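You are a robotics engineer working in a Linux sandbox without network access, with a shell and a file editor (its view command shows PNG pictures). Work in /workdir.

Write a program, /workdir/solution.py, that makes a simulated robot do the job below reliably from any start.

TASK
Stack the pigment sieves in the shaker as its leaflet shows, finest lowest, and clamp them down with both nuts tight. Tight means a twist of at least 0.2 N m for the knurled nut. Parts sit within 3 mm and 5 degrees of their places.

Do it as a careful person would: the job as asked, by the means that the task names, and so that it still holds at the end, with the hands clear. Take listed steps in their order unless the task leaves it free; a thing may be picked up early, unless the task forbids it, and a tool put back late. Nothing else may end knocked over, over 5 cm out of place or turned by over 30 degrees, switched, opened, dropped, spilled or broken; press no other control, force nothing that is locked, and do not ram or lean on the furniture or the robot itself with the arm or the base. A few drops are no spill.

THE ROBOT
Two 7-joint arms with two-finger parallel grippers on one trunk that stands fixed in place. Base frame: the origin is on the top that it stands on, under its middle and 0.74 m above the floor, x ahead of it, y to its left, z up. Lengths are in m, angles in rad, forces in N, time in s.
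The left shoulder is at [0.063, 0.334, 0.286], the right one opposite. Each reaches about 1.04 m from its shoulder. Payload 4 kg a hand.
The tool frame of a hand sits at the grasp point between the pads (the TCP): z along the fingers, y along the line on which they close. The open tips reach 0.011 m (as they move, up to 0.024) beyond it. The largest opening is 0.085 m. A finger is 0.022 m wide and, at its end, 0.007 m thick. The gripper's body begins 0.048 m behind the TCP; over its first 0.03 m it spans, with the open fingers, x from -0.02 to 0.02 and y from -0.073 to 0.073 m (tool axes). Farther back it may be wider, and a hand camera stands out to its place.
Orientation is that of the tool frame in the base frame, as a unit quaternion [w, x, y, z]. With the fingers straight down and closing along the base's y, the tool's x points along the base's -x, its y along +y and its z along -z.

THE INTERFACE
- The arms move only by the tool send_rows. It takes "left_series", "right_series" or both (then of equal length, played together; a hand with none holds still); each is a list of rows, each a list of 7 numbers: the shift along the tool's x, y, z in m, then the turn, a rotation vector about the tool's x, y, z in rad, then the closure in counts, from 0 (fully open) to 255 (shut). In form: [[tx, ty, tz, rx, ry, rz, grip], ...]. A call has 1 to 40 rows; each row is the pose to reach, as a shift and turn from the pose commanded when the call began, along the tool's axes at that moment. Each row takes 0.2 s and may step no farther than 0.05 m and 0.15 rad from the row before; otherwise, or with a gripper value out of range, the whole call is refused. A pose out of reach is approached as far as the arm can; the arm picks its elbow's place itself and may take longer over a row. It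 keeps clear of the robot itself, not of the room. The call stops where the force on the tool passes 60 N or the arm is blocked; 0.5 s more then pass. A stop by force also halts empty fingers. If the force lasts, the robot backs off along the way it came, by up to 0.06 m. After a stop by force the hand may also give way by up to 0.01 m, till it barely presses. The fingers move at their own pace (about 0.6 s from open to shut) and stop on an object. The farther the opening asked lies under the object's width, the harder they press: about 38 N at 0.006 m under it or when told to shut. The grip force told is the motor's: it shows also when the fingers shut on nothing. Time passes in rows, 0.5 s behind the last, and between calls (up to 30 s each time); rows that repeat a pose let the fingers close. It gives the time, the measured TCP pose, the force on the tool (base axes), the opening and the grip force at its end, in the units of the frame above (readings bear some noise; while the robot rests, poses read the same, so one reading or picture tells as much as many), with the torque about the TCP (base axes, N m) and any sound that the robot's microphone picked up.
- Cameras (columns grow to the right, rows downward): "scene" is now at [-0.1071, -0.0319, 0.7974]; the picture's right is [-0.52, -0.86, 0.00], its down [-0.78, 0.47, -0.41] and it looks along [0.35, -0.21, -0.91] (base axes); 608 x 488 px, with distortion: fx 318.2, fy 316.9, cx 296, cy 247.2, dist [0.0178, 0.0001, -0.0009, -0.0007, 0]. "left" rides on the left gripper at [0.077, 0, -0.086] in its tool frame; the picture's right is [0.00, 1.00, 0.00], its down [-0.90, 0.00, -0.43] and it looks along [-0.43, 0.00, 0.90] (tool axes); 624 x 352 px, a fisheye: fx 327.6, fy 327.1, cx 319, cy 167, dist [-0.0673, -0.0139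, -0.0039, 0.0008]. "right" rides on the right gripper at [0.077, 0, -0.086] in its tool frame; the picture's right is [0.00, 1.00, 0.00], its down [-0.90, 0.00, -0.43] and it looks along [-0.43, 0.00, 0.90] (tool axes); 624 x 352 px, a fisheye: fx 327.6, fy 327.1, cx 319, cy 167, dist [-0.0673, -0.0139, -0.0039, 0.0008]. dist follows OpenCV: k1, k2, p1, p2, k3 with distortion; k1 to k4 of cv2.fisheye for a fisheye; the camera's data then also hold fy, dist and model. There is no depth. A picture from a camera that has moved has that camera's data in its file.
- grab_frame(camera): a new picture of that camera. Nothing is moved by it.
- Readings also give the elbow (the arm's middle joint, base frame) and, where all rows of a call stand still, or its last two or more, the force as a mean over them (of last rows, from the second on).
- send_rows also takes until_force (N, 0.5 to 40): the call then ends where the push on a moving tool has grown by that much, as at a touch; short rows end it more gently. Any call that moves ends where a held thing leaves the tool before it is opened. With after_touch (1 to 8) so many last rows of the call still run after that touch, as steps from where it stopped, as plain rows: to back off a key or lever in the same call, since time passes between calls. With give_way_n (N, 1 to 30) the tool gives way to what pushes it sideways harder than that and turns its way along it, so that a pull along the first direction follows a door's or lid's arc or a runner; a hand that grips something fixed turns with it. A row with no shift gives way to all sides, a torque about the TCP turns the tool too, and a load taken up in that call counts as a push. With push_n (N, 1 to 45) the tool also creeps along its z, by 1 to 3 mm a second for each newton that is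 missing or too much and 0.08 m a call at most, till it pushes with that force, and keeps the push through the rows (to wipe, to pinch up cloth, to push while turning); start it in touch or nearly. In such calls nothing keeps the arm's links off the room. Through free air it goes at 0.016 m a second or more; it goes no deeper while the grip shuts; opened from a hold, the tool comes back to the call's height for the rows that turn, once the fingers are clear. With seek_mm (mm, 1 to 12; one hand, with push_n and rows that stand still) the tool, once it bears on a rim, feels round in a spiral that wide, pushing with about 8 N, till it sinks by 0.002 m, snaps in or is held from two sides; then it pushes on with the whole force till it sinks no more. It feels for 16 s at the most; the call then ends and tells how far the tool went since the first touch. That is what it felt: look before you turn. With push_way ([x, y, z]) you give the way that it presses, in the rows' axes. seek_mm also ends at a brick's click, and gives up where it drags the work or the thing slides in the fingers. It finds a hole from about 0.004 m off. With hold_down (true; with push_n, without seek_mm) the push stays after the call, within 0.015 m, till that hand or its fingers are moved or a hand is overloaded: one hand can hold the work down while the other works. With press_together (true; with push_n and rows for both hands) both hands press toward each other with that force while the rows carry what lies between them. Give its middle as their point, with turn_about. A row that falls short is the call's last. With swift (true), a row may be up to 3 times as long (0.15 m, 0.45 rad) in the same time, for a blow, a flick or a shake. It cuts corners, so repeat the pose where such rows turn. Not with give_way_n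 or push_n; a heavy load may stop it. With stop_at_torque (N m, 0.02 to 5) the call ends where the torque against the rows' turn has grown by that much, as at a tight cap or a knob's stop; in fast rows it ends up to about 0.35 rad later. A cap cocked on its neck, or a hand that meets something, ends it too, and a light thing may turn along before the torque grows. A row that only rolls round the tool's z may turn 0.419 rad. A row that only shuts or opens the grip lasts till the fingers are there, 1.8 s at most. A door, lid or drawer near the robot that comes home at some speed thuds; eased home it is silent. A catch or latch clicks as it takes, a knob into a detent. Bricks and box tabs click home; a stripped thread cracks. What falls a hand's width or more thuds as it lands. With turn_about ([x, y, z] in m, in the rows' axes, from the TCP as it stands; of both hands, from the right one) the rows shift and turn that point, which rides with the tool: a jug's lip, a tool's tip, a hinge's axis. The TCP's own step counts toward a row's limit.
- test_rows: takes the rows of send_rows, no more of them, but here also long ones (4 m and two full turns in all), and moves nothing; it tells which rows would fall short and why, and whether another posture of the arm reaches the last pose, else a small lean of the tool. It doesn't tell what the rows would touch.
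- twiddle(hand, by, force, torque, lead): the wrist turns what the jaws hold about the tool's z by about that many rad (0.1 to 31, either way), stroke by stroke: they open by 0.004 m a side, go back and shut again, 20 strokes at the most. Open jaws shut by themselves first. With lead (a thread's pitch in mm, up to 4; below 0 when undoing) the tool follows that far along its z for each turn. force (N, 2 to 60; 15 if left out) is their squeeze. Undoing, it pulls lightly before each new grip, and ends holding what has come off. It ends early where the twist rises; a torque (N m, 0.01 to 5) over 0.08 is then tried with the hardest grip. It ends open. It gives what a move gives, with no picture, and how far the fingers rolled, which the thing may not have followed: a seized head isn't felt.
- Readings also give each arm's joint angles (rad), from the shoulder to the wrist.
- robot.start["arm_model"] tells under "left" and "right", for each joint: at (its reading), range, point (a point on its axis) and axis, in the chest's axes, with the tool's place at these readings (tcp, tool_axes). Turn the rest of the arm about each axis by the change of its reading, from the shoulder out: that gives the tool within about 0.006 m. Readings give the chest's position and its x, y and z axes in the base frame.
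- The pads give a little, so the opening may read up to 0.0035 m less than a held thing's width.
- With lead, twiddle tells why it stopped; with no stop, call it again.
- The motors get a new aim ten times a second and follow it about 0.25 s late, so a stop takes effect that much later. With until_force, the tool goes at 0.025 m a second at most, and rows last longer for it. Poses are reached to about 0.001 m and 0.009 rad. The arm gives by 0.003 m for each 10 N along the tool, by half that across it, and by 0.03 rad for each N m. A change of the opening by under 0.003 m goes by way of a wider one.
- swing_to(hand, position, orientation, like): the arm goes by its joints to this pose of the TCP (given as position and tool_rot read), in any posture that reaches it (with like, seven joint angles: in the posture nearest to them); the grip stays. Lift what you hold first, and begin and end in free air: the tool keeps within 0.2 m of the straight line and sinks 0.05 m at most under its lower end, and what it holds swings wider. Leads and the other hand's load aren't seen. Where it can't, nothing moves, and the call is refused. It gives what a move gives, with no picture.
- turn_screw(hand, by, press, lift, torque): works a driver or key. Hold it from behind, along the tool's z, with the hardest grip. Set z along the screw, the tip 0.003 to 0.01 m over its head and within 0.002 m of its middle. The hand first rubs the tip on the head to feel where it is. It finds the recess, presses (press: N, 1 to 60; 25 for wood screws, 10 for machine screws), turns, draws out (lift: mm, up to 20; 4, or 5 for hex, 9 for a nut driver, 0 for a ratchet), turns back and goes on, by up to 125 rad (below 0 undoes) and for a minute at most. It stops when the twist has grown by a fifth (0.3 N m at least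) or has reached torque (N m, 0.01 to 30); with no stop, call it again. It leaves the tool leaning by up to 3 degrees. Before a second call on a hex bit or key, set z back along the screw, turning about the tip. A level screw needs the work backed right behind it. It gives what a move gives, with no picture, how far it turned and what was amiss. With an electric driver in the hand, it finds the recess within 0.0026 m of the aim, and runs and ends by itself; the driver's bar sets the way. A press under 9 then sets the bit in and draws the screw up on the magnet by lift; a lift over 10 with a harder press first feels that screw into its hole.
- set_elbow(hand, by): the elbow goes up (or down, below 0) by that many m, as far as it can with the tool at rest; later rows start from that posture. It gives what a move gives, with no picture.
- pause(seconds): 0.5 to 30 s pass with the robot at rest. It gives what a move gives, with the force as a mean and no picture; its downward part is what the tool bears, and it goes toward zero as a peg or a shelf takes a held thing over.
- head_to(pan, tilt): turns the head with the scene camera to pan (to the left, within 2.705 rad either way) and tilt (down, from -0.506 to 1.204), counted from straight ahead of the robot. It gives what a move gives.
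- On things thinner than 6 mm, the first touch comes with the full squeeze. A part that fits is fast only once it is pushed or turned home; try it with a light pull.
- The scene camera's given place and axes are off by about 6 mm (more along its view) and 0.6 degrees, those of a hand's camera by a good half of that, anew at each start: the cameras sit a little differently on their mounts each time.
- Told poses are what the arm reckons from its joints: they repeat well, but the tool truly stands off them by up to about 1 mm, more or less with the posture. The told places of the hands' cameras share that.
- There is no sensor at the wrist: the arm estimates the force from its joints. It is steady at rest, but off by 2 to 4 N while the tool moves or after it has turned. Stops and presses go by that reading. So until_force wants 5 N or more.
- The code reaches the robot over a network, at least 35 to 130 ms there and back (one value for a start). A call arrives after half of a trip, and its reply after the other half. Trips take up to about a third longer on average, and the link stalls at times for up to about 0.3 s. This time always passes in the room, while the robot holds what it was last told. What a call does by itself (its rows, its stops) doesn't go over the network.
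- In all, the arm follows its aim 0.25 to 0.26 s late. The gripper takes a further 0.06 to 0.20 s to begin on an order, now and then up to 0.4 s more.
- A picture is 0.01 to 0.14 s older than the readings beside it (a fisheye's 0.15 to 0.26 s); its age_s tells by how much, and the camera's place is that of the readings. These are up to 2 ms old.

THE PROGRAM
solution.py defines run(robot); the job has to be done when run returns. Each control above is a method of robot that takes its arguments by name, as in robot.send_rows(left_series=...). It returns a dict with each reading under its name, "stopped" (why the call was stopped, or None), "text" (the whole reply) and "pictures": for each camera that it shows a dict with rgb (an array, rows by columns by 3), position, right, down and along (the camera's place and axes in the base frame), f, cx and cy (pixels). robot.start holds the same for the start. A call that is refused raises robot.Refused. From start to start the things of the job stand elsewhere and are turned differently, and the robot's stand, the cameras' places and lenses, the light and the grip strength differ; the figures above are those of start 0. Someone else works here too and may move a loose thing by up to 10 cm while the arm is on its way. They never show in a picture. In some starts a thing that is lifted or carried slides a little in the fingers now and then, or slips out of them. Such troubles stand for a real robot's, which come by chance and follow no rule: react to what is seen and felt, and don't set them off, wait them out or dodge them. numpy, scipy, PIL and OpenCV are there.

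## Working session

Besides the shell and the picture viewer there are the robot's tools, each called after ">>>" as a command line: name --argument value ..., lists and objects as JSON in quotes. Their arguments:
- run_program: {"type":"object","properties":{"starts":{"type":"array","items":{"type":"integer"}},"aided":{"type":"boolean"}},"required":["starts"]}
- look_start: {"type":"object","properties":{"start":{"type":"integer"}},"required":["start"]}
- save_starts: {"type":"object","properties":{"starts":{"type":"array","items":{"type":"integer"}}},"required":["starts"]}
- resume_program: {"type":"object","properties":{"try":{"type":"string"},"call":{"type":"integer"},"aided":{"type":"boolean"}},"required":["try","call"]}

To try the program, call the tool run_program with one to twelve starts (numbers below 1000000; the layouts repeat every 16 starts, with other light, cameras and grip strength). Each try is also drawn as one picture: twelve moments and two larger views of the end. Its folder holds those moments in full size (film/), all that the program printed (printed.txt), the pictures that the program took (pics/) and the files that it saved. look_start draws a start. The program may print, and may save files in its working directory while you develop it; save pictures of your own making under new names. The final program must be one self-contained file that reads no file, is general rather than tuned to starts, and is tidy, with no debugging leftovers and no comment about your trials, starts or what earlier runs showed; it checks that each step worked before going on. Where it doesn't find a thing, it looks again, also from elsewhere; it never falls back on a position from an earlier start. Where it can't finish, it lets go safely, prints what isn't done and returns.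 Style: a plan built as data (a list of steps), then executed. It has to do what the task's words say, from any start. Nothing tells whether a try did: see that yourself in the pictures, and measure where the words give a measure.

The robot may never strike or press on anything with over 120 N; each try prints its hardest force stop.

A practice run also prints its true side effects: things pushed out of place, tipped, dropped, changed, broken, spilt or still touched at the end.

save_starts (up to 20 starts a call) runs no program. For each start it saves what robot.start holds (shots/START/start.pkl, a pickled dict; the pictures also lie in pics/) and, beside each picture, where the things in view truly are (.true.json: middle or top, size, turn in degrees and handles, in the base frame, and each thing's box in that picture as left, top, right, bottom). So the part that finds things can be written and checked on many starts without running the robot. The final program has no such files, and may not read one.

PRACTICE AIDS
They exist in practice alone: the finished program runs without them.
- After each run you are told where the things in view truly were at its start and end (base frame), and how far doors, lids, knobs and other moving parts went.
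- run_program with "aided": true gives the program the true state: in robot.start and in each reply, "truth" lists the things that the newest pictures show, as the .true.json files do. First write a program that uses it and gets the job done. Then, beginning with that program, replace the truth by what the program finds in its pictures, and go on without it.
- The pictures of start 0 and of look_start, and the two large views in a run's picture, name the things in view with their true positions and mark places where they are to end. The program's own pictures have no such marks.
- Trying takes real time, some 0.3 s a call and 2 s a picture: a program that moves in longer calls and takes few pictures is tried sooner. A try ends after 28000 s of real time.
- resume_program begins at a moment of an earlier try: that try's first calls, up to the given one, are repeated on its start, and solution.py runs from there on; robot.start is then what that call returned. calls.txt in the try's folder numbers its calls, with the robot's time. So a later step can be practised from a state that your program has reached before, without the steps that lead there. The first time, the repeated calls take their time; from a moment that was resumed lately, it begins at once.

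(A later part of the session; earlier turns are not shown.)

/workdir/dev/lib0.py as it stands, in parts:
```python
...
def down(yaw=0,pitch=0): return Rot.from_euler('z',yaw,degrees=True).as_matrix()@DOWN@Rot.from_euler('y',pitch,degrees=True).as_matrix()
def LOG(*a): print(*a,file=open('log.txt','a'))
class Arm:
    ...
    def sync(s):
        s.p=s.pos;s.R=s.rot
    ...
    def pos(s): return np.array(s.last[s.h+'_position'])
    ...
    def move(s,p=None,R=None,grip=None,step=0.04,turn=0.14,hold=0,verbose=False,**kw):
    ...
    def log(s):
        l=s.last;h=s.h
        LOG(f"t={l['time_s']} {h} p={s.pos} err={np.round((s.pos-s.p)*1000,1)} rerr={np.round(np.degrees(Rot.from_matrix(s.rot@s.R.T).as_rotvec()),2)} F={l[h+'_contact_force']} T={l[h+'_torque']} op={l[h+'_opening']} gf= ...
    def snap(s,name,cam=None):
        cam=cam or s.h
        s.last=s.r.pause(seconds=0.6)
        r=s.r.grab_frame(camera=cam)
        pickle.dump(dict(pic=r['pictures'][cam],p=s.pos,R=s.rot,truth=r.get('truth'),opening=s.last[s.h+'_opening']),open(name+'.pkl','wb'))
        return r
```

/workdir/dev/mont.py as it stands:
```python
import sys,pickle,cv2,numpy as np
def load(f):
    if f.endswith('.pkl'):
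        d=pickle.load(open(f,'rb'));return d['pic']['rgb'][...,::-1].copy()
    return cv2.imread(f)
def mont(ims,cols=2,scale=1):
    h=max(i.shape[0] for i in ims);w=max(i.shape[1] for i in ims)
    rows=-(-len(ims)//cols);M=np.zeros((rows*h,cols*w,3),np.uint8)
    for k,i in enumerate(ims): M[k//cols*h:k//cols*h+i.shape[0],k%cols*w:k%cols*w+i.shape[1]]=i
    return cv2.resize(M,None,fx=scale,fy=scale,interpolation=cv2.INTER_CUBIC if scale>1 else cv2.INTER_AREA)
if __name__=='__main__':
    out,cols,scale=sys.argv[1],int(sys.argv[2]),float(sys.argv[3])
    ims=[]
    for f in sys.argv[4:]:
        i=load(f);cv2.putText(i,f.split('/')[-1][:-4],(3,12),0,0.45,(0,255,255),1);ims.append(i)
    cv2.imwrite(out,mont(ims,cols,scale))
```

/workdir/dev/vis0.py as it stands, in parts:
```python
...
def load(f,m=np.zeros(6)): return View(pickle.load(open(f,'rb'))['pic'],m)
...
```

>>> run_program --starts '[0]' --aided true

```text
start 0: the program ran to its end; ended at 180 s after 183 calls; force stops 0; side effects: sv bar is still touched; picture: runs/005_start0/film.png
truly, at the start (base frame, m): catch pan middle [0.206, -0.085, 0.026], turned 90.0 degrees; test sieve middle [0.321, -0.575, 0.026], turned 112.0 degrees; test sieve middle [0.261, -0.19, 0.026], turned 77.0 degrees; test sieve middle [0.241, -0.475, 0.026], turned 103.0 degrees; test sieve middle [0.336, -0.09, 0.026], turned 68.0 degrees; sieve cover middle [0.201, -0.575, 0.026], turned 90.0 degrees; clamp bar middle [0.416, -0.33, 0.023], turned 90.0 degrees; knurled nut middle [0.391, -0.474, 0.017], turned -90.0 degrees; knurled nut middle [0.391, -0.186, 0.017], turned -90.0 degrees; painting t-shirt middle [0.312, -0.774, 0.038], its own corners (two of the hem, then the upper outer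 ends) [[0.32, -0.854, 0.006], [0.309, -0.782, 0.005], [0.41, -0.725, 0.005], [0.236, -0.829, 0.005]], the middle of its top edge [0.336, -0.686, 0.012], 20% lying open; basket middle [0.321, -0.778, 0.035], turned 0.0 degrees; sieve shaker base middle [0.271, -0.33, 0.094], turned 90.0 degrees; sieve board middle [0.301, -0.33, 0.01], turned 90.0 degrees; empty paint tube middle [0.211, 0.098, 0.045], turned 90.0 degrees
truly, at the end (base frame, m): catch pan middle [0.271, -0.33, 0.038], turned 90.0 degrees; test sieve middle [0.271, -0.33, 0.064], turned 111.0 degrees; test sieve middle [0.271, -0.331, 0.09], turned 77.0 degrees; test sieve middle [0.271, -0.33, 0.116], turned 107.0 degrees; test sieve middle [0.271, -0.331, 0.142], turned 69.0 degrees; sieve cover middle [0.271, -0.332, 0.169], turned 90.0 degrees; clamp bar middle [0.272, -0.329, 0.194], turned 90.0 degrees; knurled nut middle [0.391, -0.474, 0.017], turned -90.0 degrees; knurled nut middle [0.391, -0.186, 0.017], turned -90.0 degrees; sieve shaker base middle [0.271, -0.33, 0.094], turned 90.0 degrees; sieve board middle [0.301, -0.33, 0.01], turned 90.0 degrees; brass nozzle middle [0.211, 0.158, 0.029], turned 90.0 degrees; empty paint tube middle [0.211, 0.098, 0.045], turned 90.0 degrees; leaflet middle [-0.146, -0.298, 0.133], turned 96.0 degrees
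```

```bash
cd /workdir/runs/005_start0; sed -E 's/ q=\[[^]]*\]//; s/ +/ /g; s/ stop=None//; s/ right//' log.txt > l2.txt; sed -n 3,16p l2.txt; grep -E '==|stop=' l2.txt; tail -16 l2.txt;  python3 ../../dev/mont.py ../../v/a.png 3 0.85 pan_lift.pkl pan_pre.pkl green_pre.pkl green_set.pkl green_after.pkl cover_lift.pkl cover_pre.pkl cover_after.pkl bar_above.pkl bar_lift.pkl bar_over.pkl bar_pre.pkl
```

```text
== pan
t=9.2 p=[ 0.2057 -0.0853 0.2299] err=[-0.9 0.5 -0.1] rerr=[-0.09 -0.21 -0.03] F=[-0.7, -1.6, -0.2] T=[0.34, -0.29, 0.44] op=0.085 gf=0.0
t=10.5 p=[ 0.2057 -0.0857 0.0797] err=[-0.9 0.1 -0.3] rerr=[-0.12 0.3 -0.13] F=[-0.2, -0.5, 0.4] T=[0.1, -0.29, 0.58] op=0.085 gf=0.1
t=12.9 p=[ 0.206 -0.0864 0.0365] err=[-0.6 -0.6 -0.5] rerr=[ 0.09 0.21 -0.03] F=[0.0, -1.7, -0.3] T=[0.39, -0.22, 0.58] op=0.085 gf=0.0
t=14.6 p=[ 0.206 -0.0864 0.0367] err=[-0.6 -0.6 -0.3] rerr=[ 0.09 0.21 -0.03] F=[0.0, -1.6, -0.3] T=[0.34, -0.21, 0.53] op=0.0753 gf=37.6
t=15.3 p=[ 0.2064 -0.0854 0.0598] err=[-0.2 0.4 -0.2] rerr=[-0.06 0.15 -0.03] F=[0.0, -1.7, -2.3] T=[0.25, -0.2, 0.59] op=0.0749 gf=37.4
t=18.1 p=[ 0.2062 -0.0871 0.23 ] err=[-0.4 -1.3 0. ] rerr=[-0.06 0.15 -0.13] F=[-1.2, -1.3, -1.6] T=[0.35, -0.4, 0.54] op=0.0749 gf=38.3
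t=20.2 p=[ 0.2709 -0.3312 0.2295] err=[-0.7 -0.4 -0.5] rerr=[-0.06 0.15 -0.13] F=[-1.1, -1.9, -1.4] T=[0.22, -0.36, 0.76] op=0.0749 gf=38.0
t=24.1 p=[ 0.2709 -0.3311 0.0839] err=[-0.7 -0.3 18.9] rerr=[ 0.21 -0.09 0.08] F=[-1.5, -1.9, -1.7] T=[0.3, -0.21, 0.61] op=0.0749 gf=37.4
SHORT None 
t=27.3 p=[ 0.2735 -0.3305 0.0697] err=[ 1.9 0.3 30.7] rerr=[-0.12 0.3 0. ] F=[0.8, 0.4, -0.6] T=[-0.16, 0.04, -0.13] op=0.0753 gf=37.8
SHORT None 

t=28.5 p=[ 0.2734 -0.3307 0.0698] err=[-0.1 -0.2 0.1] rerr=[0. 0. 0.] F=[0.7, 0.2, -1.0] T=[-0.11, 0.03, -0.15] op=0.0753 gf=37.9
== pan
== blue
== green
== yellow
== red
t=130.4 p=[ 0.2728 -0.3307 0.1525] err=[1.2 0.1 2.4] rerr=[-0. -0. 0.08] F=[-0.8, -0.4, 0.7] T=[-0.02, 0.02, 0.08] op=0.0757 gf=37.8 stop=stopped in row 9 (right hand): the force on the tool changed by as much as was asked; the commanded pose now lies on the row's line, as far along as the tool got
== cover
t=155.5 p=[ 0.2708 -0.3312 0.1906] err=[-0.8 -0.4 8.1] rerr=[ 0.04 0.11 -0.13] F=[0.2, 0.2, 0.4] T=[-0.1, -0.04, -0.01] op=0.014 gf=37.7 stop=stopped in row 9 (right hand): the force on the tool changed by as much as was asked; the commanded pose now lies on the row's line, as far along as the tool got
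== bar
 test sieve [0.271, -0.33, 0.064] 111.0 0 [0.047, 0.081]
 test sieve [0.271, -0.331, 0.09] 77.0 0 [0.073, 0.107]
 test sieve [0.271, -0.33, 0.116] 107.0 0 [0.099, 0.133]
 test sieve [0.271, -0.331, 0.142] 69.0 0 [0.125, 0.159]
 sieve cover [0.271, -0.332, 0.169] 90.0 0 [0.152, 0.186]
 sieve shaker base [0.271, -0.33, 0.094] 90.0 0 [0.009, 0.179]
== bar
t=163.6 p=[ 0.4169 -0.3312 0.2294] err=[ 0.3 -0.4 -0.6] rerr=[-0.16 0.16 -0.16] F=[-0.4, 0.8, -0.2] T=[-0.36, -0.01, -0.12] op=0.0589 gf=0.1
t=164.9 p=[ 0.416 -0.3303 0.1005] err=[-0.6 0.5 0.5] rerr=[-0.24 0.08 0.08] F=[0.6, 0.3, 0.3] T=[0.0, 0.17, -0.04] op=0.0589 gf=0.1
t=167.1 p=[ 0.4158 -0.3311 0.0369] err=[-0.8 -0.3 -0.1] rerr=[-0.16 0.16 0.08] F=[-0.4, 0.4, 0.6] T=[-0.15, -0.19, -0.24] op=0.0589 gf=0.1
t=170.0 p=[ 0.4161 -0.3313 0.0373] err=[-0.5 -0.5 0.3] rerr=[-0.32 0. 0.08] F=[-0.3, 0.2, 0.2] T=[-0.16, -0.14, -0.21] op=0.0281 gf=37.8
t=170.9 p=[ 0.4163 -0.331 0.0605] err=[-0.3 -0.2 0.5] rerr=[-0.16 0. 0. ] F=[-0.2, 0.7, -0.4] T=[-0.28, -0.07, -0.3] op=0.0281 gf=37.5
t=173.9 p=[ 0.4164 -0.3308 0.2303] err=[-0.2 0. 0.3] rerr=[-0.32 0. 0.08] F=[0.6, 0.3, -0.2] T=[-0.13, 0.04, -0.18] op=0.0281 gf=37.5
t=176.2 p=[ 0.2724 -0.3304 0.2297] err=[ 0.8 0.4 -0.3] rerr=[-0.32 0. 0.08] F=[-0.4, 0.3, -1.5] T=[-0.12, -0.04, -0.12] op=0.0281 gf=38.0
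t=178.2 p=[ 0.2717 -0.3302 0.208 ] err=[0.1 0.6 0. ] rerr=[-0.32 0. 0.08] F=[1.5, 0.7, -0.3] T=[-0.17, 0.27, -0.02] op=0.0281 gf=37.8
 clamp bar [0.272, -0.329, 0.194] 90.0 0 [0.19, 0.198]
```

View /workdir/v/a.png

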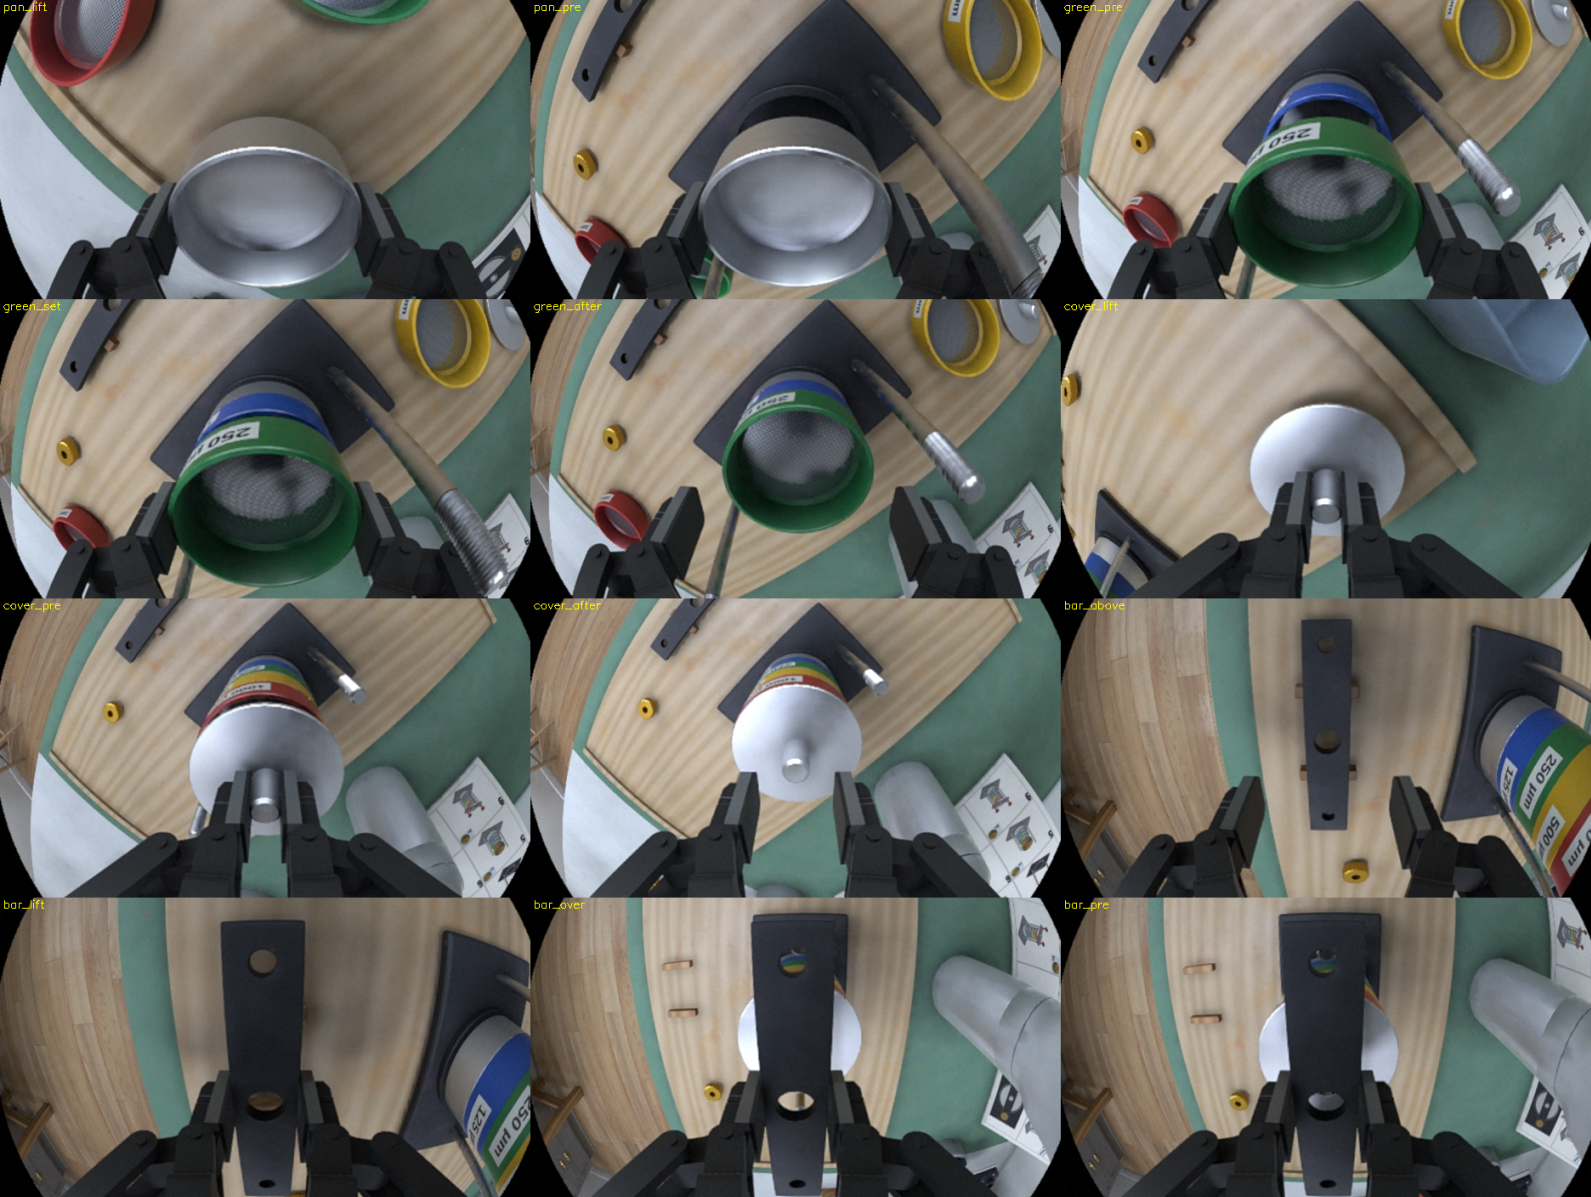

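```bash
cd /workdir/dev; grep -B1 SHORT ../runs/005_start0/log.txt | grep -oE ' p=\[[^]]*\] err=\[[^]]*\]|q=\[[^]]*\]' | paste - - ; cat > kin.py <<'EOF'
import numpy as np,pickle
from scipy.spatial.transform import Rotation as Rot
from scipy.optimize import least_squares
from lib0 import down
S=pickle.load(open('/workdir/shots/0/start.pkl','rb'))
def fk(h,q):
    m=S['arm_model'][h];p=np.array(m['tcp']);R=np.array(m['tool_axes']).T
    for i in range(6,-1,-1):
        r=Rot.from_rotvec(np.array(m['axis'][i])*(q[i]-m['at'][i])).as_matrix();o=np.array(m['point'][i])
        p=o+r@(p-o);R=r@R
    return p+S['chest position'],R
def ik(h,p,R,q0):
    def f(q):
        P,RR=fk(h,q);return np.r_[(P-p)*10,Rot.from_matrix(RR@R.T).as_rotvec(),.01*(q[2]-q0[2])]
    r=least_squares(f,q0);return r.x,np.abs(r.fun[:6]).max()
if __name__=='__main__':
    np.set_printoptions(precision=2,suppress=True)
    for q3 in (0,):
        q0=np.array([0,.3,q3,2.3,0,.5,-.8])
        for x,z,y,t in [(.271,.1,135,0),(.271,.075,135,0),(.271,.049,135,0),(.271,.049,135,-5),(.271,.049,135,-8),(.271,.075,135,-5),(.308,.049,90,0),(.308,.06,90,0),(.308,.086,90,0)]:
            print(x,z,y,t,*ik('right',np.array([x,-.33,z]),down(y,t),q0))
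        for p in [(.241,-.475,.037),(.261,-.19,.037),(.278,-.475,.05),(.298,-.19,.05),(.201,-.575,.047)]:
            print(p,*ik('right',np.array(p),down(90),q0))
EOF
python3 kin.py
```

```text
 p=[ 0.2709 -0.3311  0.0839] err=[-0.7 -0.3 18.9]	q=[-0.599, 0.361, -0.724, 2.532, 0.63, 0.403, -1.468]
 p=[ 0.2735 -0.3305  0.0697] err=[ 1.9  0.3 30.7]	q=[-0.904, 0.962, -1.501, 2.532, 1.237, 1.044, -2.299]
 p=[ 0.2728 -0.3307  0.1525] err=[1.2 0.1 2.4]	q=[-1.21, 0.579, -1.665, 2.398, 0.735, 0.951, -1.742]
 p=[ 0.2708 -0.3312  0.1906] err=[-0.8 -0.4  8.1]	q=[-1.349, 0.572, -1.85, 2.321, 0.627, 1.087, -1.662]
0.271 0.1 135 0 [-0.01  0.2   0.    2.53 -0.    0.41 -0.78] 8.542888618734423e-10
0.271 0.075 135 0 [-0.01  0.3  -0.    2.56 -0.    0.27 -0.78] 2.0539125955565396e-13
0.271 0.049 135 0 [-0.01  0.42  0.    2.6  -0.    0.13 -0.78] 2.298511381226831e-10
0.271 0.049 135 -5 [-0.09  0.44 -0.    2.54 -0.23  0.24 -0.47] 4.163336342344337e-16
0.271 0.049 135 -8 [-0.13  0.45  0.    2.5  -0.28  0.31 -0.38] 2.2768786855920098e-10
0.271 0.075 135 -5 [-0.09  0.33 -0.    2.51 -0.15  0.37 -0.55] 3.8746783559417963e-13
0.308 0.049 90 0 [-0.01  0.44  0.    2.48 -0.    0.22 -1.56] 4.350814153397664e-10
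0.308 0.06 90 0 [-0.01  0.4   0.    2.47 -0.    0.27 -1.56] 5.1971205117240515e-11
0.308 0.086 90 0 [-0.01  0.31 -0.    2.44 -0.    0.39 -1.56] 1.9040324872321435e-13
(0.241, -0.475, 0.037) [-0.68  0.48  0.    2.54 -0.    0.12 -0.89] 3.828237726821726e-10
(0.261, -0.19, 0.037) [ 0.6   0.49  0.    2.5  -0.    0.15 -2.17] 1.1821099654696354e-12
(0.278, -0.475, 0.05) [-0.59  0.45  0.    2.44 -0.    0.25 -0.98] 1.6653345369377348e-14
(0.298, -0.19, 0.05) [ 0.53  0.47  0.    2.4  -0.    0.28 -2.1 ] 1.6653345369377348e-15
(0.201, -0.575, 0.047) [-1.05  0.48 -0.    2.38 -0.    0.28 -0.52] 1.4458605259440045e-14
```

```bash
cd /workdir; cat dev/lib0.py > solution.py; cat >> solution.py <<'EOF'
def tr(a,names,near):
    r=a.r.grab_frame(camera='right')
    ts=[t for t in r['truth'] if any(n in t['name'] for n in names)]
    t=min(ts,key=lambda t:np.linalg.norm(np.array(t['centre'])-near))
    LOG('   ',t['name'],t['centre'],t['yaw'],t['tilt'],t['foot_top_z'],'rel',np.round((t['centre']-a.pos)*1000,1))
    return np.array(t['centre'])
def run(robot):
    a=Arm(robot,'right');l=Arm(robot,'left')
    l.move([0.42,0.25,0.36])
    a.move([0.38,-0.33,0.30],down(90))
    B=np.array([.2716,-.3308]);off=np.array([.0006,-.0008])
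    top=0.055;N=['pan','test','cover']
    for n,p in dict(pan=[.206,-.085],blue=[.321,-.575],green=[.261,-.19],yellow=[.241,-.475],red=[.336,-.09],cover=[0.201,-0.575]).items():
        LOG('==',n)
        p=p+off+([.037,0] if n!='cover' else 0)
        h=.006 if n!='cover' else .002
        a.move([*p,0.23],down(90),grip=150)
        a.move([*p,0.1]);a.snap(n+'_above')
        a.move([*p,0.043+h])
        a.move(grip=255)
        a.move([*p,0.075]);a.snap(n+'_lift');tr(a,N,a.pos)
        a.move([*p,0.235])
        a.move([B[0]+.037,B[1],0.235]);a.snap(n+'_over')
        rel=tr(a,N,a.pos)[:2]+off-a.pos[:2]
        a.move([*(B-rel),top+h+.02]);a.snap(n+'_pre')
        a.move([*(B-rel),top+h-.006],until_force=7,step=.002)
        a.snap(n+'_set');a.log();tr(a,N,a.pos)
        top+=.026
        a.move(grip=170)
        a.move([*a.p[:2],a.p[2]+.03]);a.snap(n+'_after');tr(a,N,a.pos)
        a.move([*a.p[:2],0.23])
    LOG('== bar')
    p=[.416,-.33]+off
    a.move([*p,0.23],down(90),grip=120)
    a.move([*p,0.043]);a.snap('bar_at')
    a.move(grip=255)
    a.move([*p,0.06]);a.snap('bar_lift')
    a.move([*p,0.23])
    a.move([*B,0.23]);a.snap('bar_over')
    rel=tr(a,['bar'],a.pos)[:2]+off-a.pos[:2]
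    a.move([*(B-rel),0.214]);a.snap('bar_pre')
    a.move([*(B-rel),0.18],until_force=7,step=.002);a.snap('bar_set');tr(a,['bar'],a.pos)
    if a.pos[2]>.19:
        r=a.move(hold=5,push_n=8,seek_mm=3);LOG(r['text'][:300]);tr(a,['bar'],a.pos)
EOF
```

```text
(no output)
```

>>> run_program --starts '[0]' --aided true

```text
start 0: the program ran to its end; ended at 181 s after 190 calls; force stops 0; side effects: sv bar is still touched; picture: runs/006_start0/film.png
truly, at the start (base frame, m): catch pan middle [0.206, -0.085, 0.026], turned 90.0 degrees; test sieve middle [0.321, -0.575, 0.026], turned 112.0 degrees; test sieve middle [0.261, -0.19, 0.026], turned 77.0 degrees; test sieve middle [0.241, -0.475, 0.026], turned 103.0 degrees; test sieve middle [0.336, -0.09, 0.026], turned 68.0 degrees; sieve cover middle [0.201, -0.575, 0.026], turned 90.0 degrees; clamp bar middle [0.416, -0.33, 0.023], turned 90.0 degrees; knurled nut middle [0.391, -0.474, 0.017], turned -90.0 degrees; knurled nut middle [0.391, -0.186, 0.017], turned -90.0 degrees; painting t-shirt middle [0.312, -0.774, 0.038], its own corners (two of the hem, then the upper outer ends) [[0.32, -0.854, 0.006], [0.309, -0.782, 0.005], [0.41, -0.725, 0.005], [0.236, -0.829, 0.005]], the middle of its top edge [0.336, -0.686, 0.012], 20% lying open; basket middle [0.321, -0.778, 0.035], turned 0.0 degrees; sieve shaker base middle [0.271, -0.33, 0.094], turned 90.0 degrees; sieve board middle [0.301, -0.33, 0.01], turned 90.0 degrees; empty paint tube middle [0.211, 0.098, 0.045], turned 90.0 degrees
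truly, at the end (base frame, m): catch pan middle [0.272, -0.33, 0.038], turned 89.0 degrees; test sieve middle [0.423, -0.548, 0.026], turned 66.0 degrees; test sieve middle [0.272, -0.33, 0.064], turned 78.0 degrees; test sieve middle [0.273, -0.33, 0.09], turned 107.0 degrees; test sieve middle [0.396, -0.104, 0.026], turned 76.0 degrees; sieve cover middle [0.274, -0.329, 0.117], turned 89.0 degrees; clamp bar middle [0.272, -0.33, 0.16], turned 90.0 degrees; knurled nut middle [0.391, -0.474, 0.017], turned -90.0 degrees; knurled nut middle [0.391, -0.186, 0.017], turned -90.0 degrees; sieve shaker base middle [0.271, -0.33, 0.094], turned 90.0 degrees; sieve board middle [0.301, -0.33, 0.01], turned 90.0 degrees; brass nozzle middle [0.211, 0.158, 0.029], turned 90.0 degrees; empty paint tube middle [0.211, 0.098, 0.045], turned 90.0 degrees; leaflet middle [-0.146, -0.298, 0.133], turned 96.0 degrees
```

```bash
cd /workdir/runs/006_start0; sed -E 's/ q=\[[^]]*\]//; s/ rerr=\[[^]]*\]//; s/ T=\[[^]]*\]//;s/ +/ /g; s/ stop=None//; s/ right//; s/\(right hand\): the force.*//' log.txt > l2.txt; grep -E '==|stop=|rel|SHORT' l2.txt; sed -n '/== blue/,/== green/p' l2.txt | head -9;sed -n '/== red/,/== cover/p' l2.txt | head -9; tail -3 l2.txt;  python3 ../../dev/mont.py ../../v/a.png 3 0.85 pan_lift.pkl pan_pre.pkl blue_lift.pkl blue_over.pkl green_pre.pkl red_above.pkl red_lift.pkl red_over.pkl bar_pre.pkl
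```

```text
== pan
 catch pan [0.208, -0.086, 0.053] 91.0 0 [0.035, 0.07] rel [-35.9 0.3 -22.1]
 catch pan [0.273, -0.33, 0.212] 91.0 0 [0.195, 0.23] rel [-35.6 0.4 -23. ]
t=28.0 p=[ 0.3069 -0.3294 0.0605] err=[0.3 1. 5.5] F=[0.2, 0.7, -0.3] op=0.0039 gf=34.4 stop=stopped in row 14 
SHORT stopped in row 14 
 catch pan [0.271, -0.329, 0.038] 91.0 0 [0.021, 0.055] rel [-35.9 0.5 -22.5]
 catch pan [0.271, -0.329, 0.038] 91.0 0 [0.021, 0.055] rel [-35.5 1.5 -51.8]
== blue
 test sieve [0.423, -0.548, 0.026] 66.0 0 [0.009, 0.043] rel [ 64.4 28.9 -49.1]
 catch pan [0.271, -0.329, 0.038] 91.0 0 [0.021, 0.055] rel [ -36.5 2.6 -196.8]
 catch pan [0.271, -0.329, 0.038] 91.0 0 [0.021, 0.055] rel [-36.5 4.4 -42.8]
 catch pan [0.271, -0.329, 0.038] 91.0 0 [0.021, 0.055] rel [-35.6 4.5 -72.3]
== green
 test sieve [0.262, -0.192, 0.052] 80.0 0 [0.035, 0.069] rel [-36.1 -0.2 -22.4]
 test sieve [0.273, -0.331, 0.201] 81.0 0 [0.183, 0.218] rel [-35.3 0. -33.8]
 test sieve [0.271, -0.331, 0.073] 81.0 0 [0.056, 0.09] rel [-35.2 0. -34. ]
 test sieve [0.271, -0.329, 0.064] 79.0 0 [0.047, 0.081] rel [-34.9 1.7 -73.2]
== yellow
 test sieve [0.243, -0.476, 0.052] 106.0 0 [0.035, 0.069] rel [-35.7 0.4 -23.3]
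 test sieve [0.272, -0.331, 0.212] 106.0 0 [0.195, 0.229] rel [-36.3 0.2 -23. ]
 test sieve [0.271, -0.331, 0.11] 106.0 0 [0.093, 0.127] rel [-36. 0. -23.2]
 test sieve [0.271, -0.329, 0.09] 109.0 0 [0.073, 0.107] rel [-35.7 1.9 -72.6]
== red
 test sieve [0.337, -0.091, 0.052] 71.0 0 [0.035, 0.069] rel [-36.1 0.6 -21.8]
t=120.4 p=[ 0.3727 -0.0912 0.2339] err=[ 64.1 239.6 -1.1] F=[0.9, -1.7, 0.0] op=0.0 gf=30.5 stop=stopped in row 1 (right hand): the held thing left the tool; the commanded pose is now the measured one
SHORT stopped in row 1 (right hand): the held thing left the tool; the commanded pose is now the measured one 
 test sieve [0.396, -0.104, 0.026] 76.0 0 [0.009, 0.043] rel [ 23.3 -12.9 -208.1]
 test sieve [0.273, -0.33, 0.09] 108.0 0 [0.073, 0.107] rel [ 25.5 -12.8 -69.8]
 test sieve [0.273, -0.33, 0.09] 108.0 0 [0.073, 0.107] rel [ 25.6 -12.7 -99.6]
== cover
 sieve cover [0.201, -0.575, 0.056] 90.0 0 [0.039, 0.073] rel [ 0.4 1.6 -19.5]
 sieve cover [0.308, -0.33, 0.216] 90.0 0 [0.199, 0.233] rel [ 0.4 1.6 -19.1]
 sieve cover [0.27, -0.331, 0.162] 90.0 0 [0.145, 0.179] rel [ 0. 1. -19.3]
 sieve cover [0.274, -0.329, 0.117] 89.0 0 [0.1, 0.134] rel [ 3.6 2.6 -94.5]
== bar
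 clamp bar [0.271, -0.33, 0.21] 90.0 0 [0.206, 0.214] rel [ -0.4 1.2 -20.7]
 clamp bar [0.272, -0.33, 0.16] 90.0 0 [0.156, 0.164] rel [ 0.5 0.8 -20.8]
== blue
t=36.8 p=[ 0.3586 -0.5766 0.2304] err=[ 0. -0.8 0.4] F=[1.0, 0.0, -0.8] op=0.0347 gf=0.0
t=38.1 p=[ 0.3584 -0.5761 0.1006] err=[-0.2 -0.3 0.6] F=[-0.3, 1.3, -0.6] op=0.0347 gf=0.1
t=40.5 p=[ 0.3588 -0.5769 0.0497] err=[ 0.2 -1.1 0.7] F=[-0.3, 1.0, 0.1] op=0.0351 gf=0.0
t=41.8 p=[ 0.3588 -0.5769 0.0499] err=[ 0.2 -1.1 0.9] F=[-0.4, 0.8, 0.0] op=0.0 gf=30.5
t=42.6 p=[ 0.3587 -0.577 0.0756] err=[ 0.1 -1.2 0.6] F=[-0.6, 0.4, -1.0] op=0.0 gf=29.6
 test sieve [0.423, -0.548, 0.026] 66.0 0 [0.009, 0.043] rel [ 64.4 28.9 -49.1]
t=45.5 p=[ 0.3588 -0.5762 0.236 ] err=[ 0.2 -0.4 1. ] F=[-0.3, 0.0, 0.1] op=0.0 gf=29.6
t=47.7 p=[ 0.3073 -0.3312 0.2349] err=[-1.3 -0.4 -0.1] F=[0.6, -1.0, 0.4] op=0.0 gf=30.0
== red
t=111.3 p=[ 0.3727 -0.0909 0.229 ] err=[-0.9 -0.1 -1. ] F=[1.6, -1.6, 0.5] op=0.0347 gf=0.1
t=112.9 p=[ 0.3731 -0.0918 0.0988] err=[-0.5 -1. -1.2] F=[0.4, -1.6, 0.5] op=0.0347 gf=0.1
t=115.1 p=[ 0.3731 -0.0917 0.0478] err=[-0.5 -0.9 -1.2] F=[0.3, -0.8, -0.1] op=0.0347 gf=0.1
t=116.2 p=[ 0.3731 -0.0919 0.048 ] err=[-0.5 -1.1 -1. ] F=[0.4, -1.0, 0.2] op=0.0039 gf=34.3
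t=117.0 p=[ 0.3732 -0.0917 0.0742] err=[-0.4 -0.9 -0.8] F=[0.7, -0.6, -0.9] op=0.0039 gf=34.0
 test sieve [0.337, -0.091, 0.052] 71.0 0 [0.035, 0.069] rel [-36.1 0.6 -21.8]
t=119.7 p=[ 0.3727 -0.0913 0.2344] err=[-0.9 -0.5 -0.6] F=[-0.1, -0.6, -0.5] op=0.0 gf=30.5
t=120.4 p=[ 0.3727 -0.0912 0.2339] err=[ 64.1 239.6 -1.1] F=[0.9, -1.7, 0.0] op=0.0 gf=30.5 stop=stopped in row 1 (right hand): the held thing left the tool; the commanded pose is now the measured one
t=174.0 p=[ 0.2708 -0.3319 0.2147] err=[-0.6 -0.7 0.7] F=[-1.6, -0.3, -0.6] op=0.0281 gf=37.7
t=179.2 p=[ 0.2715 -0.3309 0.1806] err=[0.1 0.3 0.6] F=[0.3, -0.4, -0.3] op=0.0281 gf=38.0
 clamp bar [0.272, -0.33, 0.16] 90.0 0 [0.156, 0.164] rel [ 0.5 0.8 -20.8]
```

View /workdir/v/a.png

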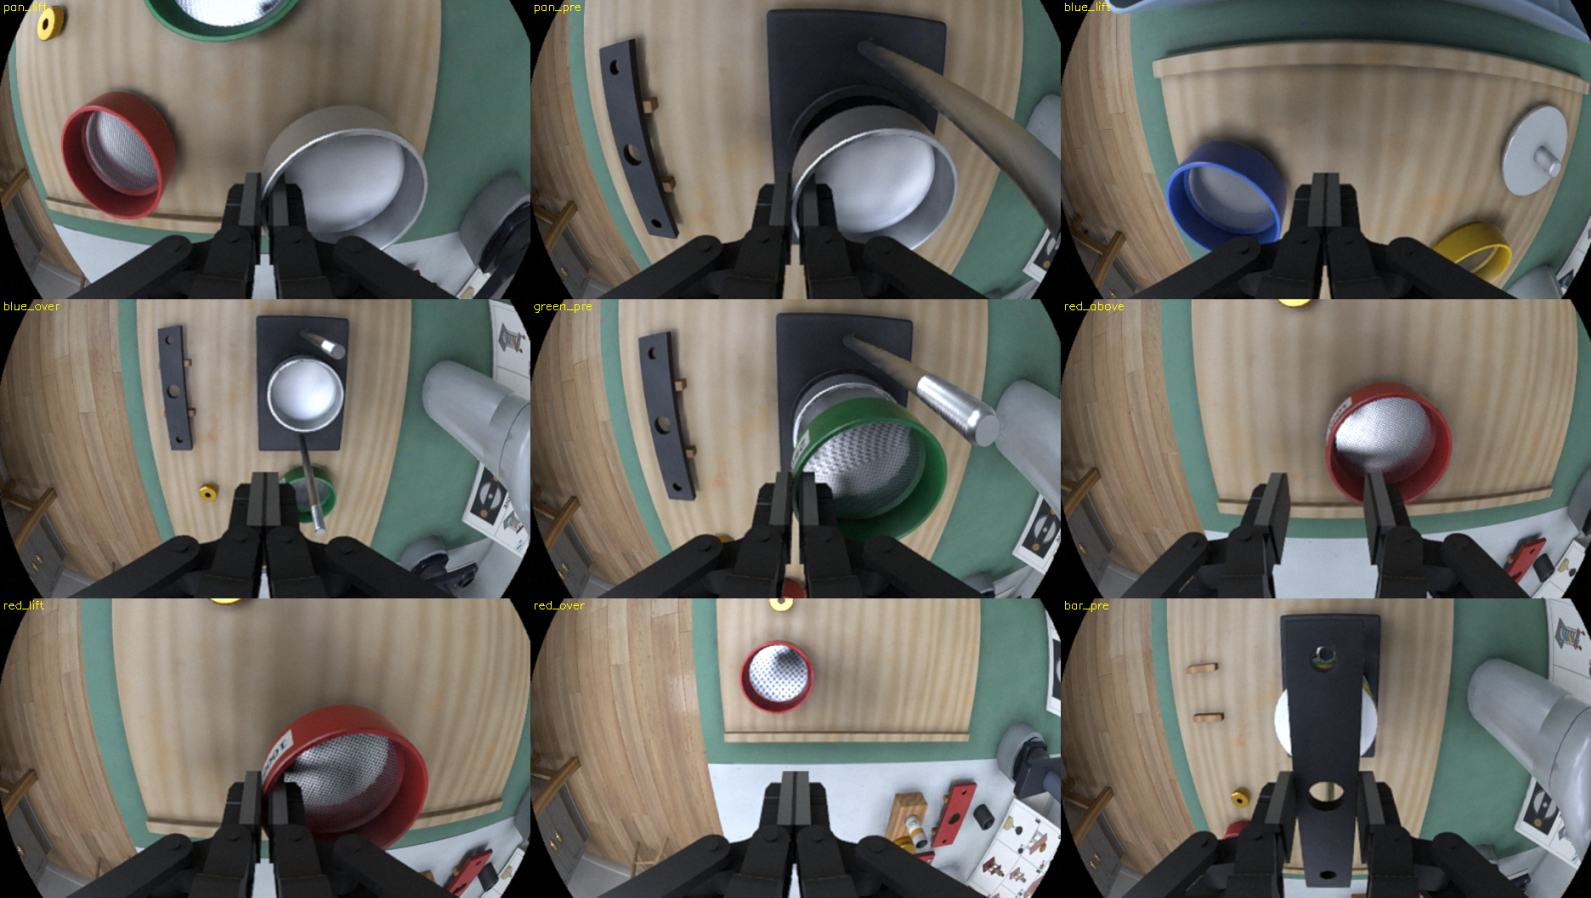

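```bash
cd /workdir; grep -E ' 163.6 ' runs/005_start0/calls.txt; cat dev/lib0.py > solution.py; cat >> solution.py <<'EOF'
def tr(a,names,near):
    r=a.r.grab_frame(camera='right')
    ts=[t for t in r['truth'] if any(n in t['name'] for n in names)]
    t=min(ts,key=lambda t:np.linalg.norm(np.array(t['centre'])-near))
    LOG('   ',t['name'],t['centre'],t['yaw'],t['tilt'],t['foot_top_z'],'rel',np.round((t['centre']-a.pos)*1000,1))
    return np.array(t['centre'])
def extra(r): LOG('EXTRA',{k:v for k,v in r.items() if not k.startswith(('left','right_','chest','head')) and k not in('text','truth','pictures')})
def run(robot):
    a=Arm(robot,'right');l=Arm(robot,'left')
    B=np.array([.2716,-.3308]);off=np.array([.0006,-.0008])
    LOG('== bar')
    p=[.416,-.33]+off
    a.move([*p,0.23],down(90),grip=120)
    a.move([*p,0.043]);a.snap('bar_at')
    a.move(grip=255)
    a.move([*p,0.06]);a.snap('bar_lift')
    a.move([*p,0.23])
    a.move([*B,0.23]);a.snap('bar_over')
    rel=tr(a,['bar'],a.pos)[:2]+off-a.pos[:2]
    a.move([*(B-rel),0.214]);a.snap('bar_pre')
    a.move([*(B-rel),0.18],until_force=7,step=.002);a.snap('bar_set');tr(a,['bar'],a.pos)
    if a.pos[2]>.19:
        r=a.move(hold=5,push_n=8,seek_mm=3);extra(r);tr(a,['bar'],a.pos)
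    a.move(grip=120);a.move([*B,.23]);a.snap('bar_after');tr(a,['bar'],a.pos)
    for n,p,q,e in (('nutL',[.391,-.186],B+[0,.06],0),('nutR',[.391,-.474],B-[0,.06],.0015)):
        LOG('==',n)
        p=p+off
        a.move([*p,0.23],down(180),grip=120)
        a.move([*p,0.1]);a.snap(n+'_above')
        a.move([*p,0.036]);a.move(grip=255)
        a.move([*p,0.06]);a.snap(n+'_lift')
        a.move([*p,0.23]);a.move([*q,0.23])
        rel=tr(a,['nut'],a.pos)[:2]+off-a.pos[:2]+[e,0]
        a.move([*(q-rel),0.212]);a.snap(n+'_pre')
        a.move([*(q-rel),0.197],until_force=6,step=.001);a.snap(n+'_set');tr(a,['nut'],a.pos)
        r=a.move(hold=5,push_n=8,seek_mm=3);a.sync();extra(r);tr(a,['nut'],a.pos);a.snap(n+'_seek')
        for k in range(4):
            r=a.last=robot.twiddle(hand='right',by=[6.3,31,31,3][k],force=15,torque=.3,lead=1.25);a.sync();a.log();extra(r);tr(a,['nut'],a.pos);a.snap(n+f'_tw{k}')
        a.move(grip=120);a.move([*q,.23]);a.snap(n+'_after')
EOF
```

```text
165 163.6 s send_rows
```

>>> resume_program --try "005_start0" --call 165 --aided true

```text
start 0: the program ran to its end; ended at 526 s after 113 calls; force stops 0; side effects: none; picture: runs/007_start0/film.png
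truly, at the start (base frame, m): catch pan middle [0.206, -0.085, 0.026], turned 90.0 degrees; test sieve middle [0.321, -0.575, 0.026], turned 112.0 degrees; test sieve middle [0.261, -0.19, 0.026], turned 77.0 degrees; test sieve middle [0.241, -0.475, 0.026], turned 103.0 degrees; test sieve middle [0.336, -0.09, 0.026], turned 68.0 degrees; sieve cover middle [0.201, -0.575, 0.026], turned 90.0 degrees; clamp bar middle [0.416, -0.33, 0.023], turned 90.0 degrees; knurled nut middle [0.391, -0.474, 0.017], turned -90.0 degrees; knurled nut middle [0.391, -0.186, 0.017], turned -90.0 degrees; painting t-shirt middle [0.312, -0.774, 0.038], its own corners (two of the hem, then the upper outer ends) [[0.32, -0.854, 0.006], [0.309, -0.782, 0.005], [0.41, -0.725, 0.005], [0.236, -0.829, 0.005]], the middle of its top edge [0.336, -0.686, 0.012], 20% lying open; basket middle [0.321, -0.778, 0.035], turned 0.0 degrees; sieve shaker base middle [0.271, -0.33, 0.094], turned 90.0 degrees; sieve board middle [0.301, -0.33, 0.01], turned 90.0 degrees; empty paint tube middle [0.211, 0.098, 0.045], turned 90.0 degrees
truly, at the end (base frame, m): catch pan middle [0.251, -0.331, 0.038], turned 96.0 degrees; test sieve middle [0.251, -0.331, 0.064], turned 116.0 degrees; test sieve middle [0.251, -0.332, 0.09], turned 82.0 degrees; test sieve middle [0.251, -0.332, 0.116], turned 113.0 degrees; test sieve middle [0.251, -0.332, 0.142], turned 75.0 degrees; sieve cover middle [0.251, -0.332, 0.169], turned 95.0 degrees; clamp bar middle [0.25, -0.331, 0.168], turned 96.0 degrees; knurled nut middle [0.256, -0.423, 0.017], turned -116.0 degrees; knurled nut middle [0.244, -0.27, 0.176], turned 138.0 degrees; sieve shaker base middle [0.251, -0.33, 0.094], turned 96.0 degrees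; sieve board middle [0.301, -0.33, 0.01], turned 90.0 degrees; brass nozzle middle [0.211, 0.158, 0.029], turned 90.0 degrees; empty paint tube middle [0.211, 0.098, 0.045], turned 90.0 degrees; painting t-shirt middle [0.312, -0.774, 0.038], its own corners (two of the hem, then the upper outer ends) [[0.32, -0.854, 0.006], [0.309, -0.782, 0.005], [0.41, -0.725, 0.005], [0.236, -0.829, 0.005]], the middle of its top edge [0.336, -0.686, 0.012], 20% lying open; basket middle [0.321, -0.778, 0.035], turned 0.0 degrees; leaflet middle [-0.146, -0.298, 0.133], turned 96.0 degrees
```

```bash
cd /workdir/runs/007_start0; sed -E 's/ q=\[[^]]*\]//; s/ rerr=\[[^]]*\]//; s/ +/ /g; s/ stop=None//; s/ right//; s/\(right hand\): the force.*//' log.txt > l2.txt; sed -n '9,55p' l2.txt | cut -c1-420;  python3 ../../dev/mont.py ../../v/a.png 3 0.85 bar_set.pkl bar_after.pkl nutL_pre.pkl nutL_seek.pkl nutL_tw0.pkl nutL_tw2.pkl
```

```text
t=177.6 p=[ 0.2701 -0.3291 0.214 ] err=[-0.6 1.1 0. ] F=[0.1, -0.2, 1.4] T=[-0.06, 0.19, -0.05] op=0.0281 gf=38.0
t=180.3 p=[ 0.2707 -0.3291 0.2099] err=[ 0. 1.1 29.9] F=[0.5, -0.1, -2.0] T=[-0.11, 0.04, -0.04] op=0.0281 gf=38.5 stop=stopped in row 5 
SHORT stopped in row 5 
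 clamp bar [0.271, -0.329, 0.19] 90.0 0 [0.186, 0.194] rel [ 0.2 0.1 -20.1]
t=190.2 p=[ 0.2723 -0.331 0.1869] err=[ 1.6 -1.9 -23. ] F=[-2.7, 1.8, -0.3] T=[-0.06, -0.06, -0.28] op=0.0281 gf=37.8 stop=stopped in row 6 (right hand): it sank and bears again, or is held from two sides; the commanded pose is now the measured one
SHORT stopped in row 6 (right hand): it sank and bears again, or is held from two sides; the commanded pose is now the measured one 
EXTRA {'stopped': 'stopped in row 6 (right hand): it sank and bears again, or is held from two sides; the commanded pose is now the measured one', 'time_s': 190.2, "right joints allow a turn about the tool's z of": [1.396, -5.236], 'the tool went since the first touch': [0.0011, -0.0017, 0.0003], 'stopped in row 6 (right hand)': 'it sank and bears again, or is held from two sides; the commanded pose is now the measur
 clamp bar [0.272, -0.331, 0.166] 90.0 1 [0.162, 0.171] rel [ -0.3 0. -20.9]
t=191.8 p=[ 0.2722 -0.331 0.1869] err=[-0.1 0. 0. ] F=[0.8, 0.4, -1.0] T=[-0.13, -0.12, -0.18] op=0.0456 gf=0.1
t=192.9 p=[ 0.2724 -0.3314 0.2307] err=[ 0.8 -0.6 0.7] F=[-0.2, 0.3, -2.3] T=[-0.17, -0.19, -0.22] op=0.0456 gf=0.0
 clamp bar [0.272, -0.331, 0.166] 90.0 0 [0.162, 0.17] rel [ -0.5 0.4 -64.7]
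== nutL
t=198.0 p=[ 0.3926 -0.188 0.2309] err=[ 1. -1.2 0.9] F=[0.3, 0.1, -3.3] T=[-0.03, -0.18, 0.14] op=0.0456 gf=0.0
t=199.3 p=[ 0.3927 -0.1869 0.1005] err=[ 1.1 -0.1 0.5] F=[0.6, -1.1, -1.5] T=[0.28, -0.31, -0.01] op=0.0456 gf=0.0
t=201.6 p=[ 0.3936 -0.1874 0.0373] err=[ 2. -0.6 1.3] F=[-0.4, -0.4, -2.3] T=[-0.17, -0.35, 0.37] op=0.0456 gf=0.1
t=203.2 p=[ 0.3937 -0.1875 0.0376] err=[ 2.1 -0.7 1.6] F=[0.0, -0.4, -2.5] T=[-0.12, -0.31, 0.36] op=0.0257 gf=37.4
t=204.8 p=[ 0.394 -0.187 0.061] err=[ 2.4 -0.2 1. ] F=[-0.2, -0.7, -3.1] T=[0.06, -0.35, -0.06] op=0.0257 gf=37.5
t=207.6 p=[ 0.3925 -0.1868 0.2313] err=[0.9 0. 1.3] F=[-0.6, -0.4, -3.1] T=[0.01, -0.32, -0.09] op=0.0257 gf=37.8
t=209.0 p=[ 0.2728 -0.2718 0.23 ] err=[ 1.2 -1. 0. ] F=[-0.1, -0.8, -3.6] T=[0.35, -0.26, -0.1] op=0.0257 gf=38.0
 knurled nut [0.27, -0.272, 0.209] -90.0 1 [0.201, 0.217] rel [ -2.8 -0.2 -21. ]
t=209.8 p=[ 0.2749 -0.271 0.2122] err=[ 1.1 -1.2 0.2] F=[-0.2, -0.9, -2.8] T=[0.27, -0.47, 0.12] op=0.0257 gf=37.9
t=213.6 p=[ 0.2746 -0.2698 0.2055] err=[ 0.8 -0. 8.5] F=[-1.9, 1.0, 0.5] T=[0.03, 0.27, -0.1] op=0.0257 gf=37.7 stop=stopped in row 10 
SHORT stopped in row 10 
 knurled nut [0.272, -0.27, 0.184] -90.0 0 [0.177, 0.192] rel [ -2.6 -0.2 -21.5]
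t=232.1 p=[ 0.2817 -0.2615 0.205 ] err=[ 7.1 8.3 -0.5] F=[-6.5, -0.4, 6.4] T=[-0.37, 0.37, -0.07] op=0.0254 gf=37.5
SHORT None 
EXTRA {'stopped': None, 'time_s': 232.1, "right joints allow a turn about the tool's z of": [2.793, -5.236], 'the tool went since the first touch': [0.0072, 0.0084, -0.0005]}
 knurled nut [0.278, -0.261, 0.185] -97.0 1 [0.177, 0.193] rel [ -3.7 0.5 -20. ]
t=265.3 p=[ 0.2759 -0.2608 0.204 ] err=[0. 0. 0.] F=[0.1, 0.2, 0.3] T=[-0.05, 0.14, 0.1] op=0.0378 gf=0.1
EXTRA {'stopped': None, 'time_s': 265.3, 'fingers rolled': 6.301, 'strokes': 4}
 knurled nut [0.276, -0.261, 0.183] -99.0 0 [0.176, 0.191] rel [ 0.1 -0.2 -21. ]
t=328.1 p=[ 0.2758 -0.2604 0.2017] err=[0. 0. 0.] F=[-0.2, 1.7, 0.7] T=[-0.26, 0.3, -0.26] op=0.0374 gf=0.1
EXTRA {'stopped': None, 'time_s': 328.1, 'fingers rolled': 14.835, 'strokes': 6}
 knurled nut [0.276, -0.26, 0.18] 116.0 0 [0.173, 0.188] rel [ 0.2 0.4 -21.7]
t=399.5 p=[ 0.2762 -0.2601 0.1988] err=[0. 0. 0.] F=[1.3, 1.8, 1.4] T=[-0.39, 0.54, -0.29] op=0.0355 gf=0.0
EXTRA {'stopped': None, 'time_s': 399.5, 'fingers rolled': 15.708, 'strokes': 6}
 knurled nut [0.276, -0.26, 0.177] -65.0 0 [0.17, 0.185] rel [ -0.2 0.1 -21.8]
t=424.4 p=[ 0.2767 -0.2595 0.1981] err=[0. 0. 0.] F=[1.1, 0.7, 0.5] T=[-0.18, 0.65, -0.26] op=0.0355 gf=0.0
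EXTRA {'stopped': None, 'time_s': 424.4, 'fingers rolled': 3.002, 'strokes': 3}
 knurled nut [0.276, -0.26, 0.176] 122.0 0 [0.169, 0.184] rel [ -0.7 -0.5 -22.1]
t=427.1 p=[ 0.2767 -0.2595 0.1981] err=[0. 0. 0.] F=[1.2, 0.7, 0.4] T=[-0.18, 0.65, -0.27] op=0.0449 gf=0.1
t=428.0 p=[ 0.2708 -0.2709 0.2301] err=[-0.8 -0.1 0.1] F=[0.9, 1.4, -0.3] T=[-0.21, 0.48, -0.4] op=0.0449 gf=0.0
== nutR
t=433.0 p=[ 0.392 -0.4744 0.2321] err=[0.4 0.4 2.1] F=[-0.1, 0.7, 0.8] T=[-0.26, 0.1, -0.05] op=0.0449 gf=0.1
t=434.6 p=[ 0.3916 -0.475 0.1014] err=[ 0. -0.2 1.4] F=[-0.3, 0.0, -0.5] T=[-0.06, 0.07, 0.02] op=0.0449 gf=0.1
t=436.9 p=[ 0.3922 -0.4755 0.0377] err=[ 0.6 -0.7 1.7] F=[1.8, -1.0, 0.1] T=[0.19, 0.35, -0.04] op=0.0449 gf=0.1
t=438.8 p=[ 0.3923 -0.4756 0.038 ] err=[ 0.7 -0.8 2. ] F=[1.7, -1.2, 0.5] T=[0.22, 0.36, -0.1] op=0.0257 gf=37.7
```

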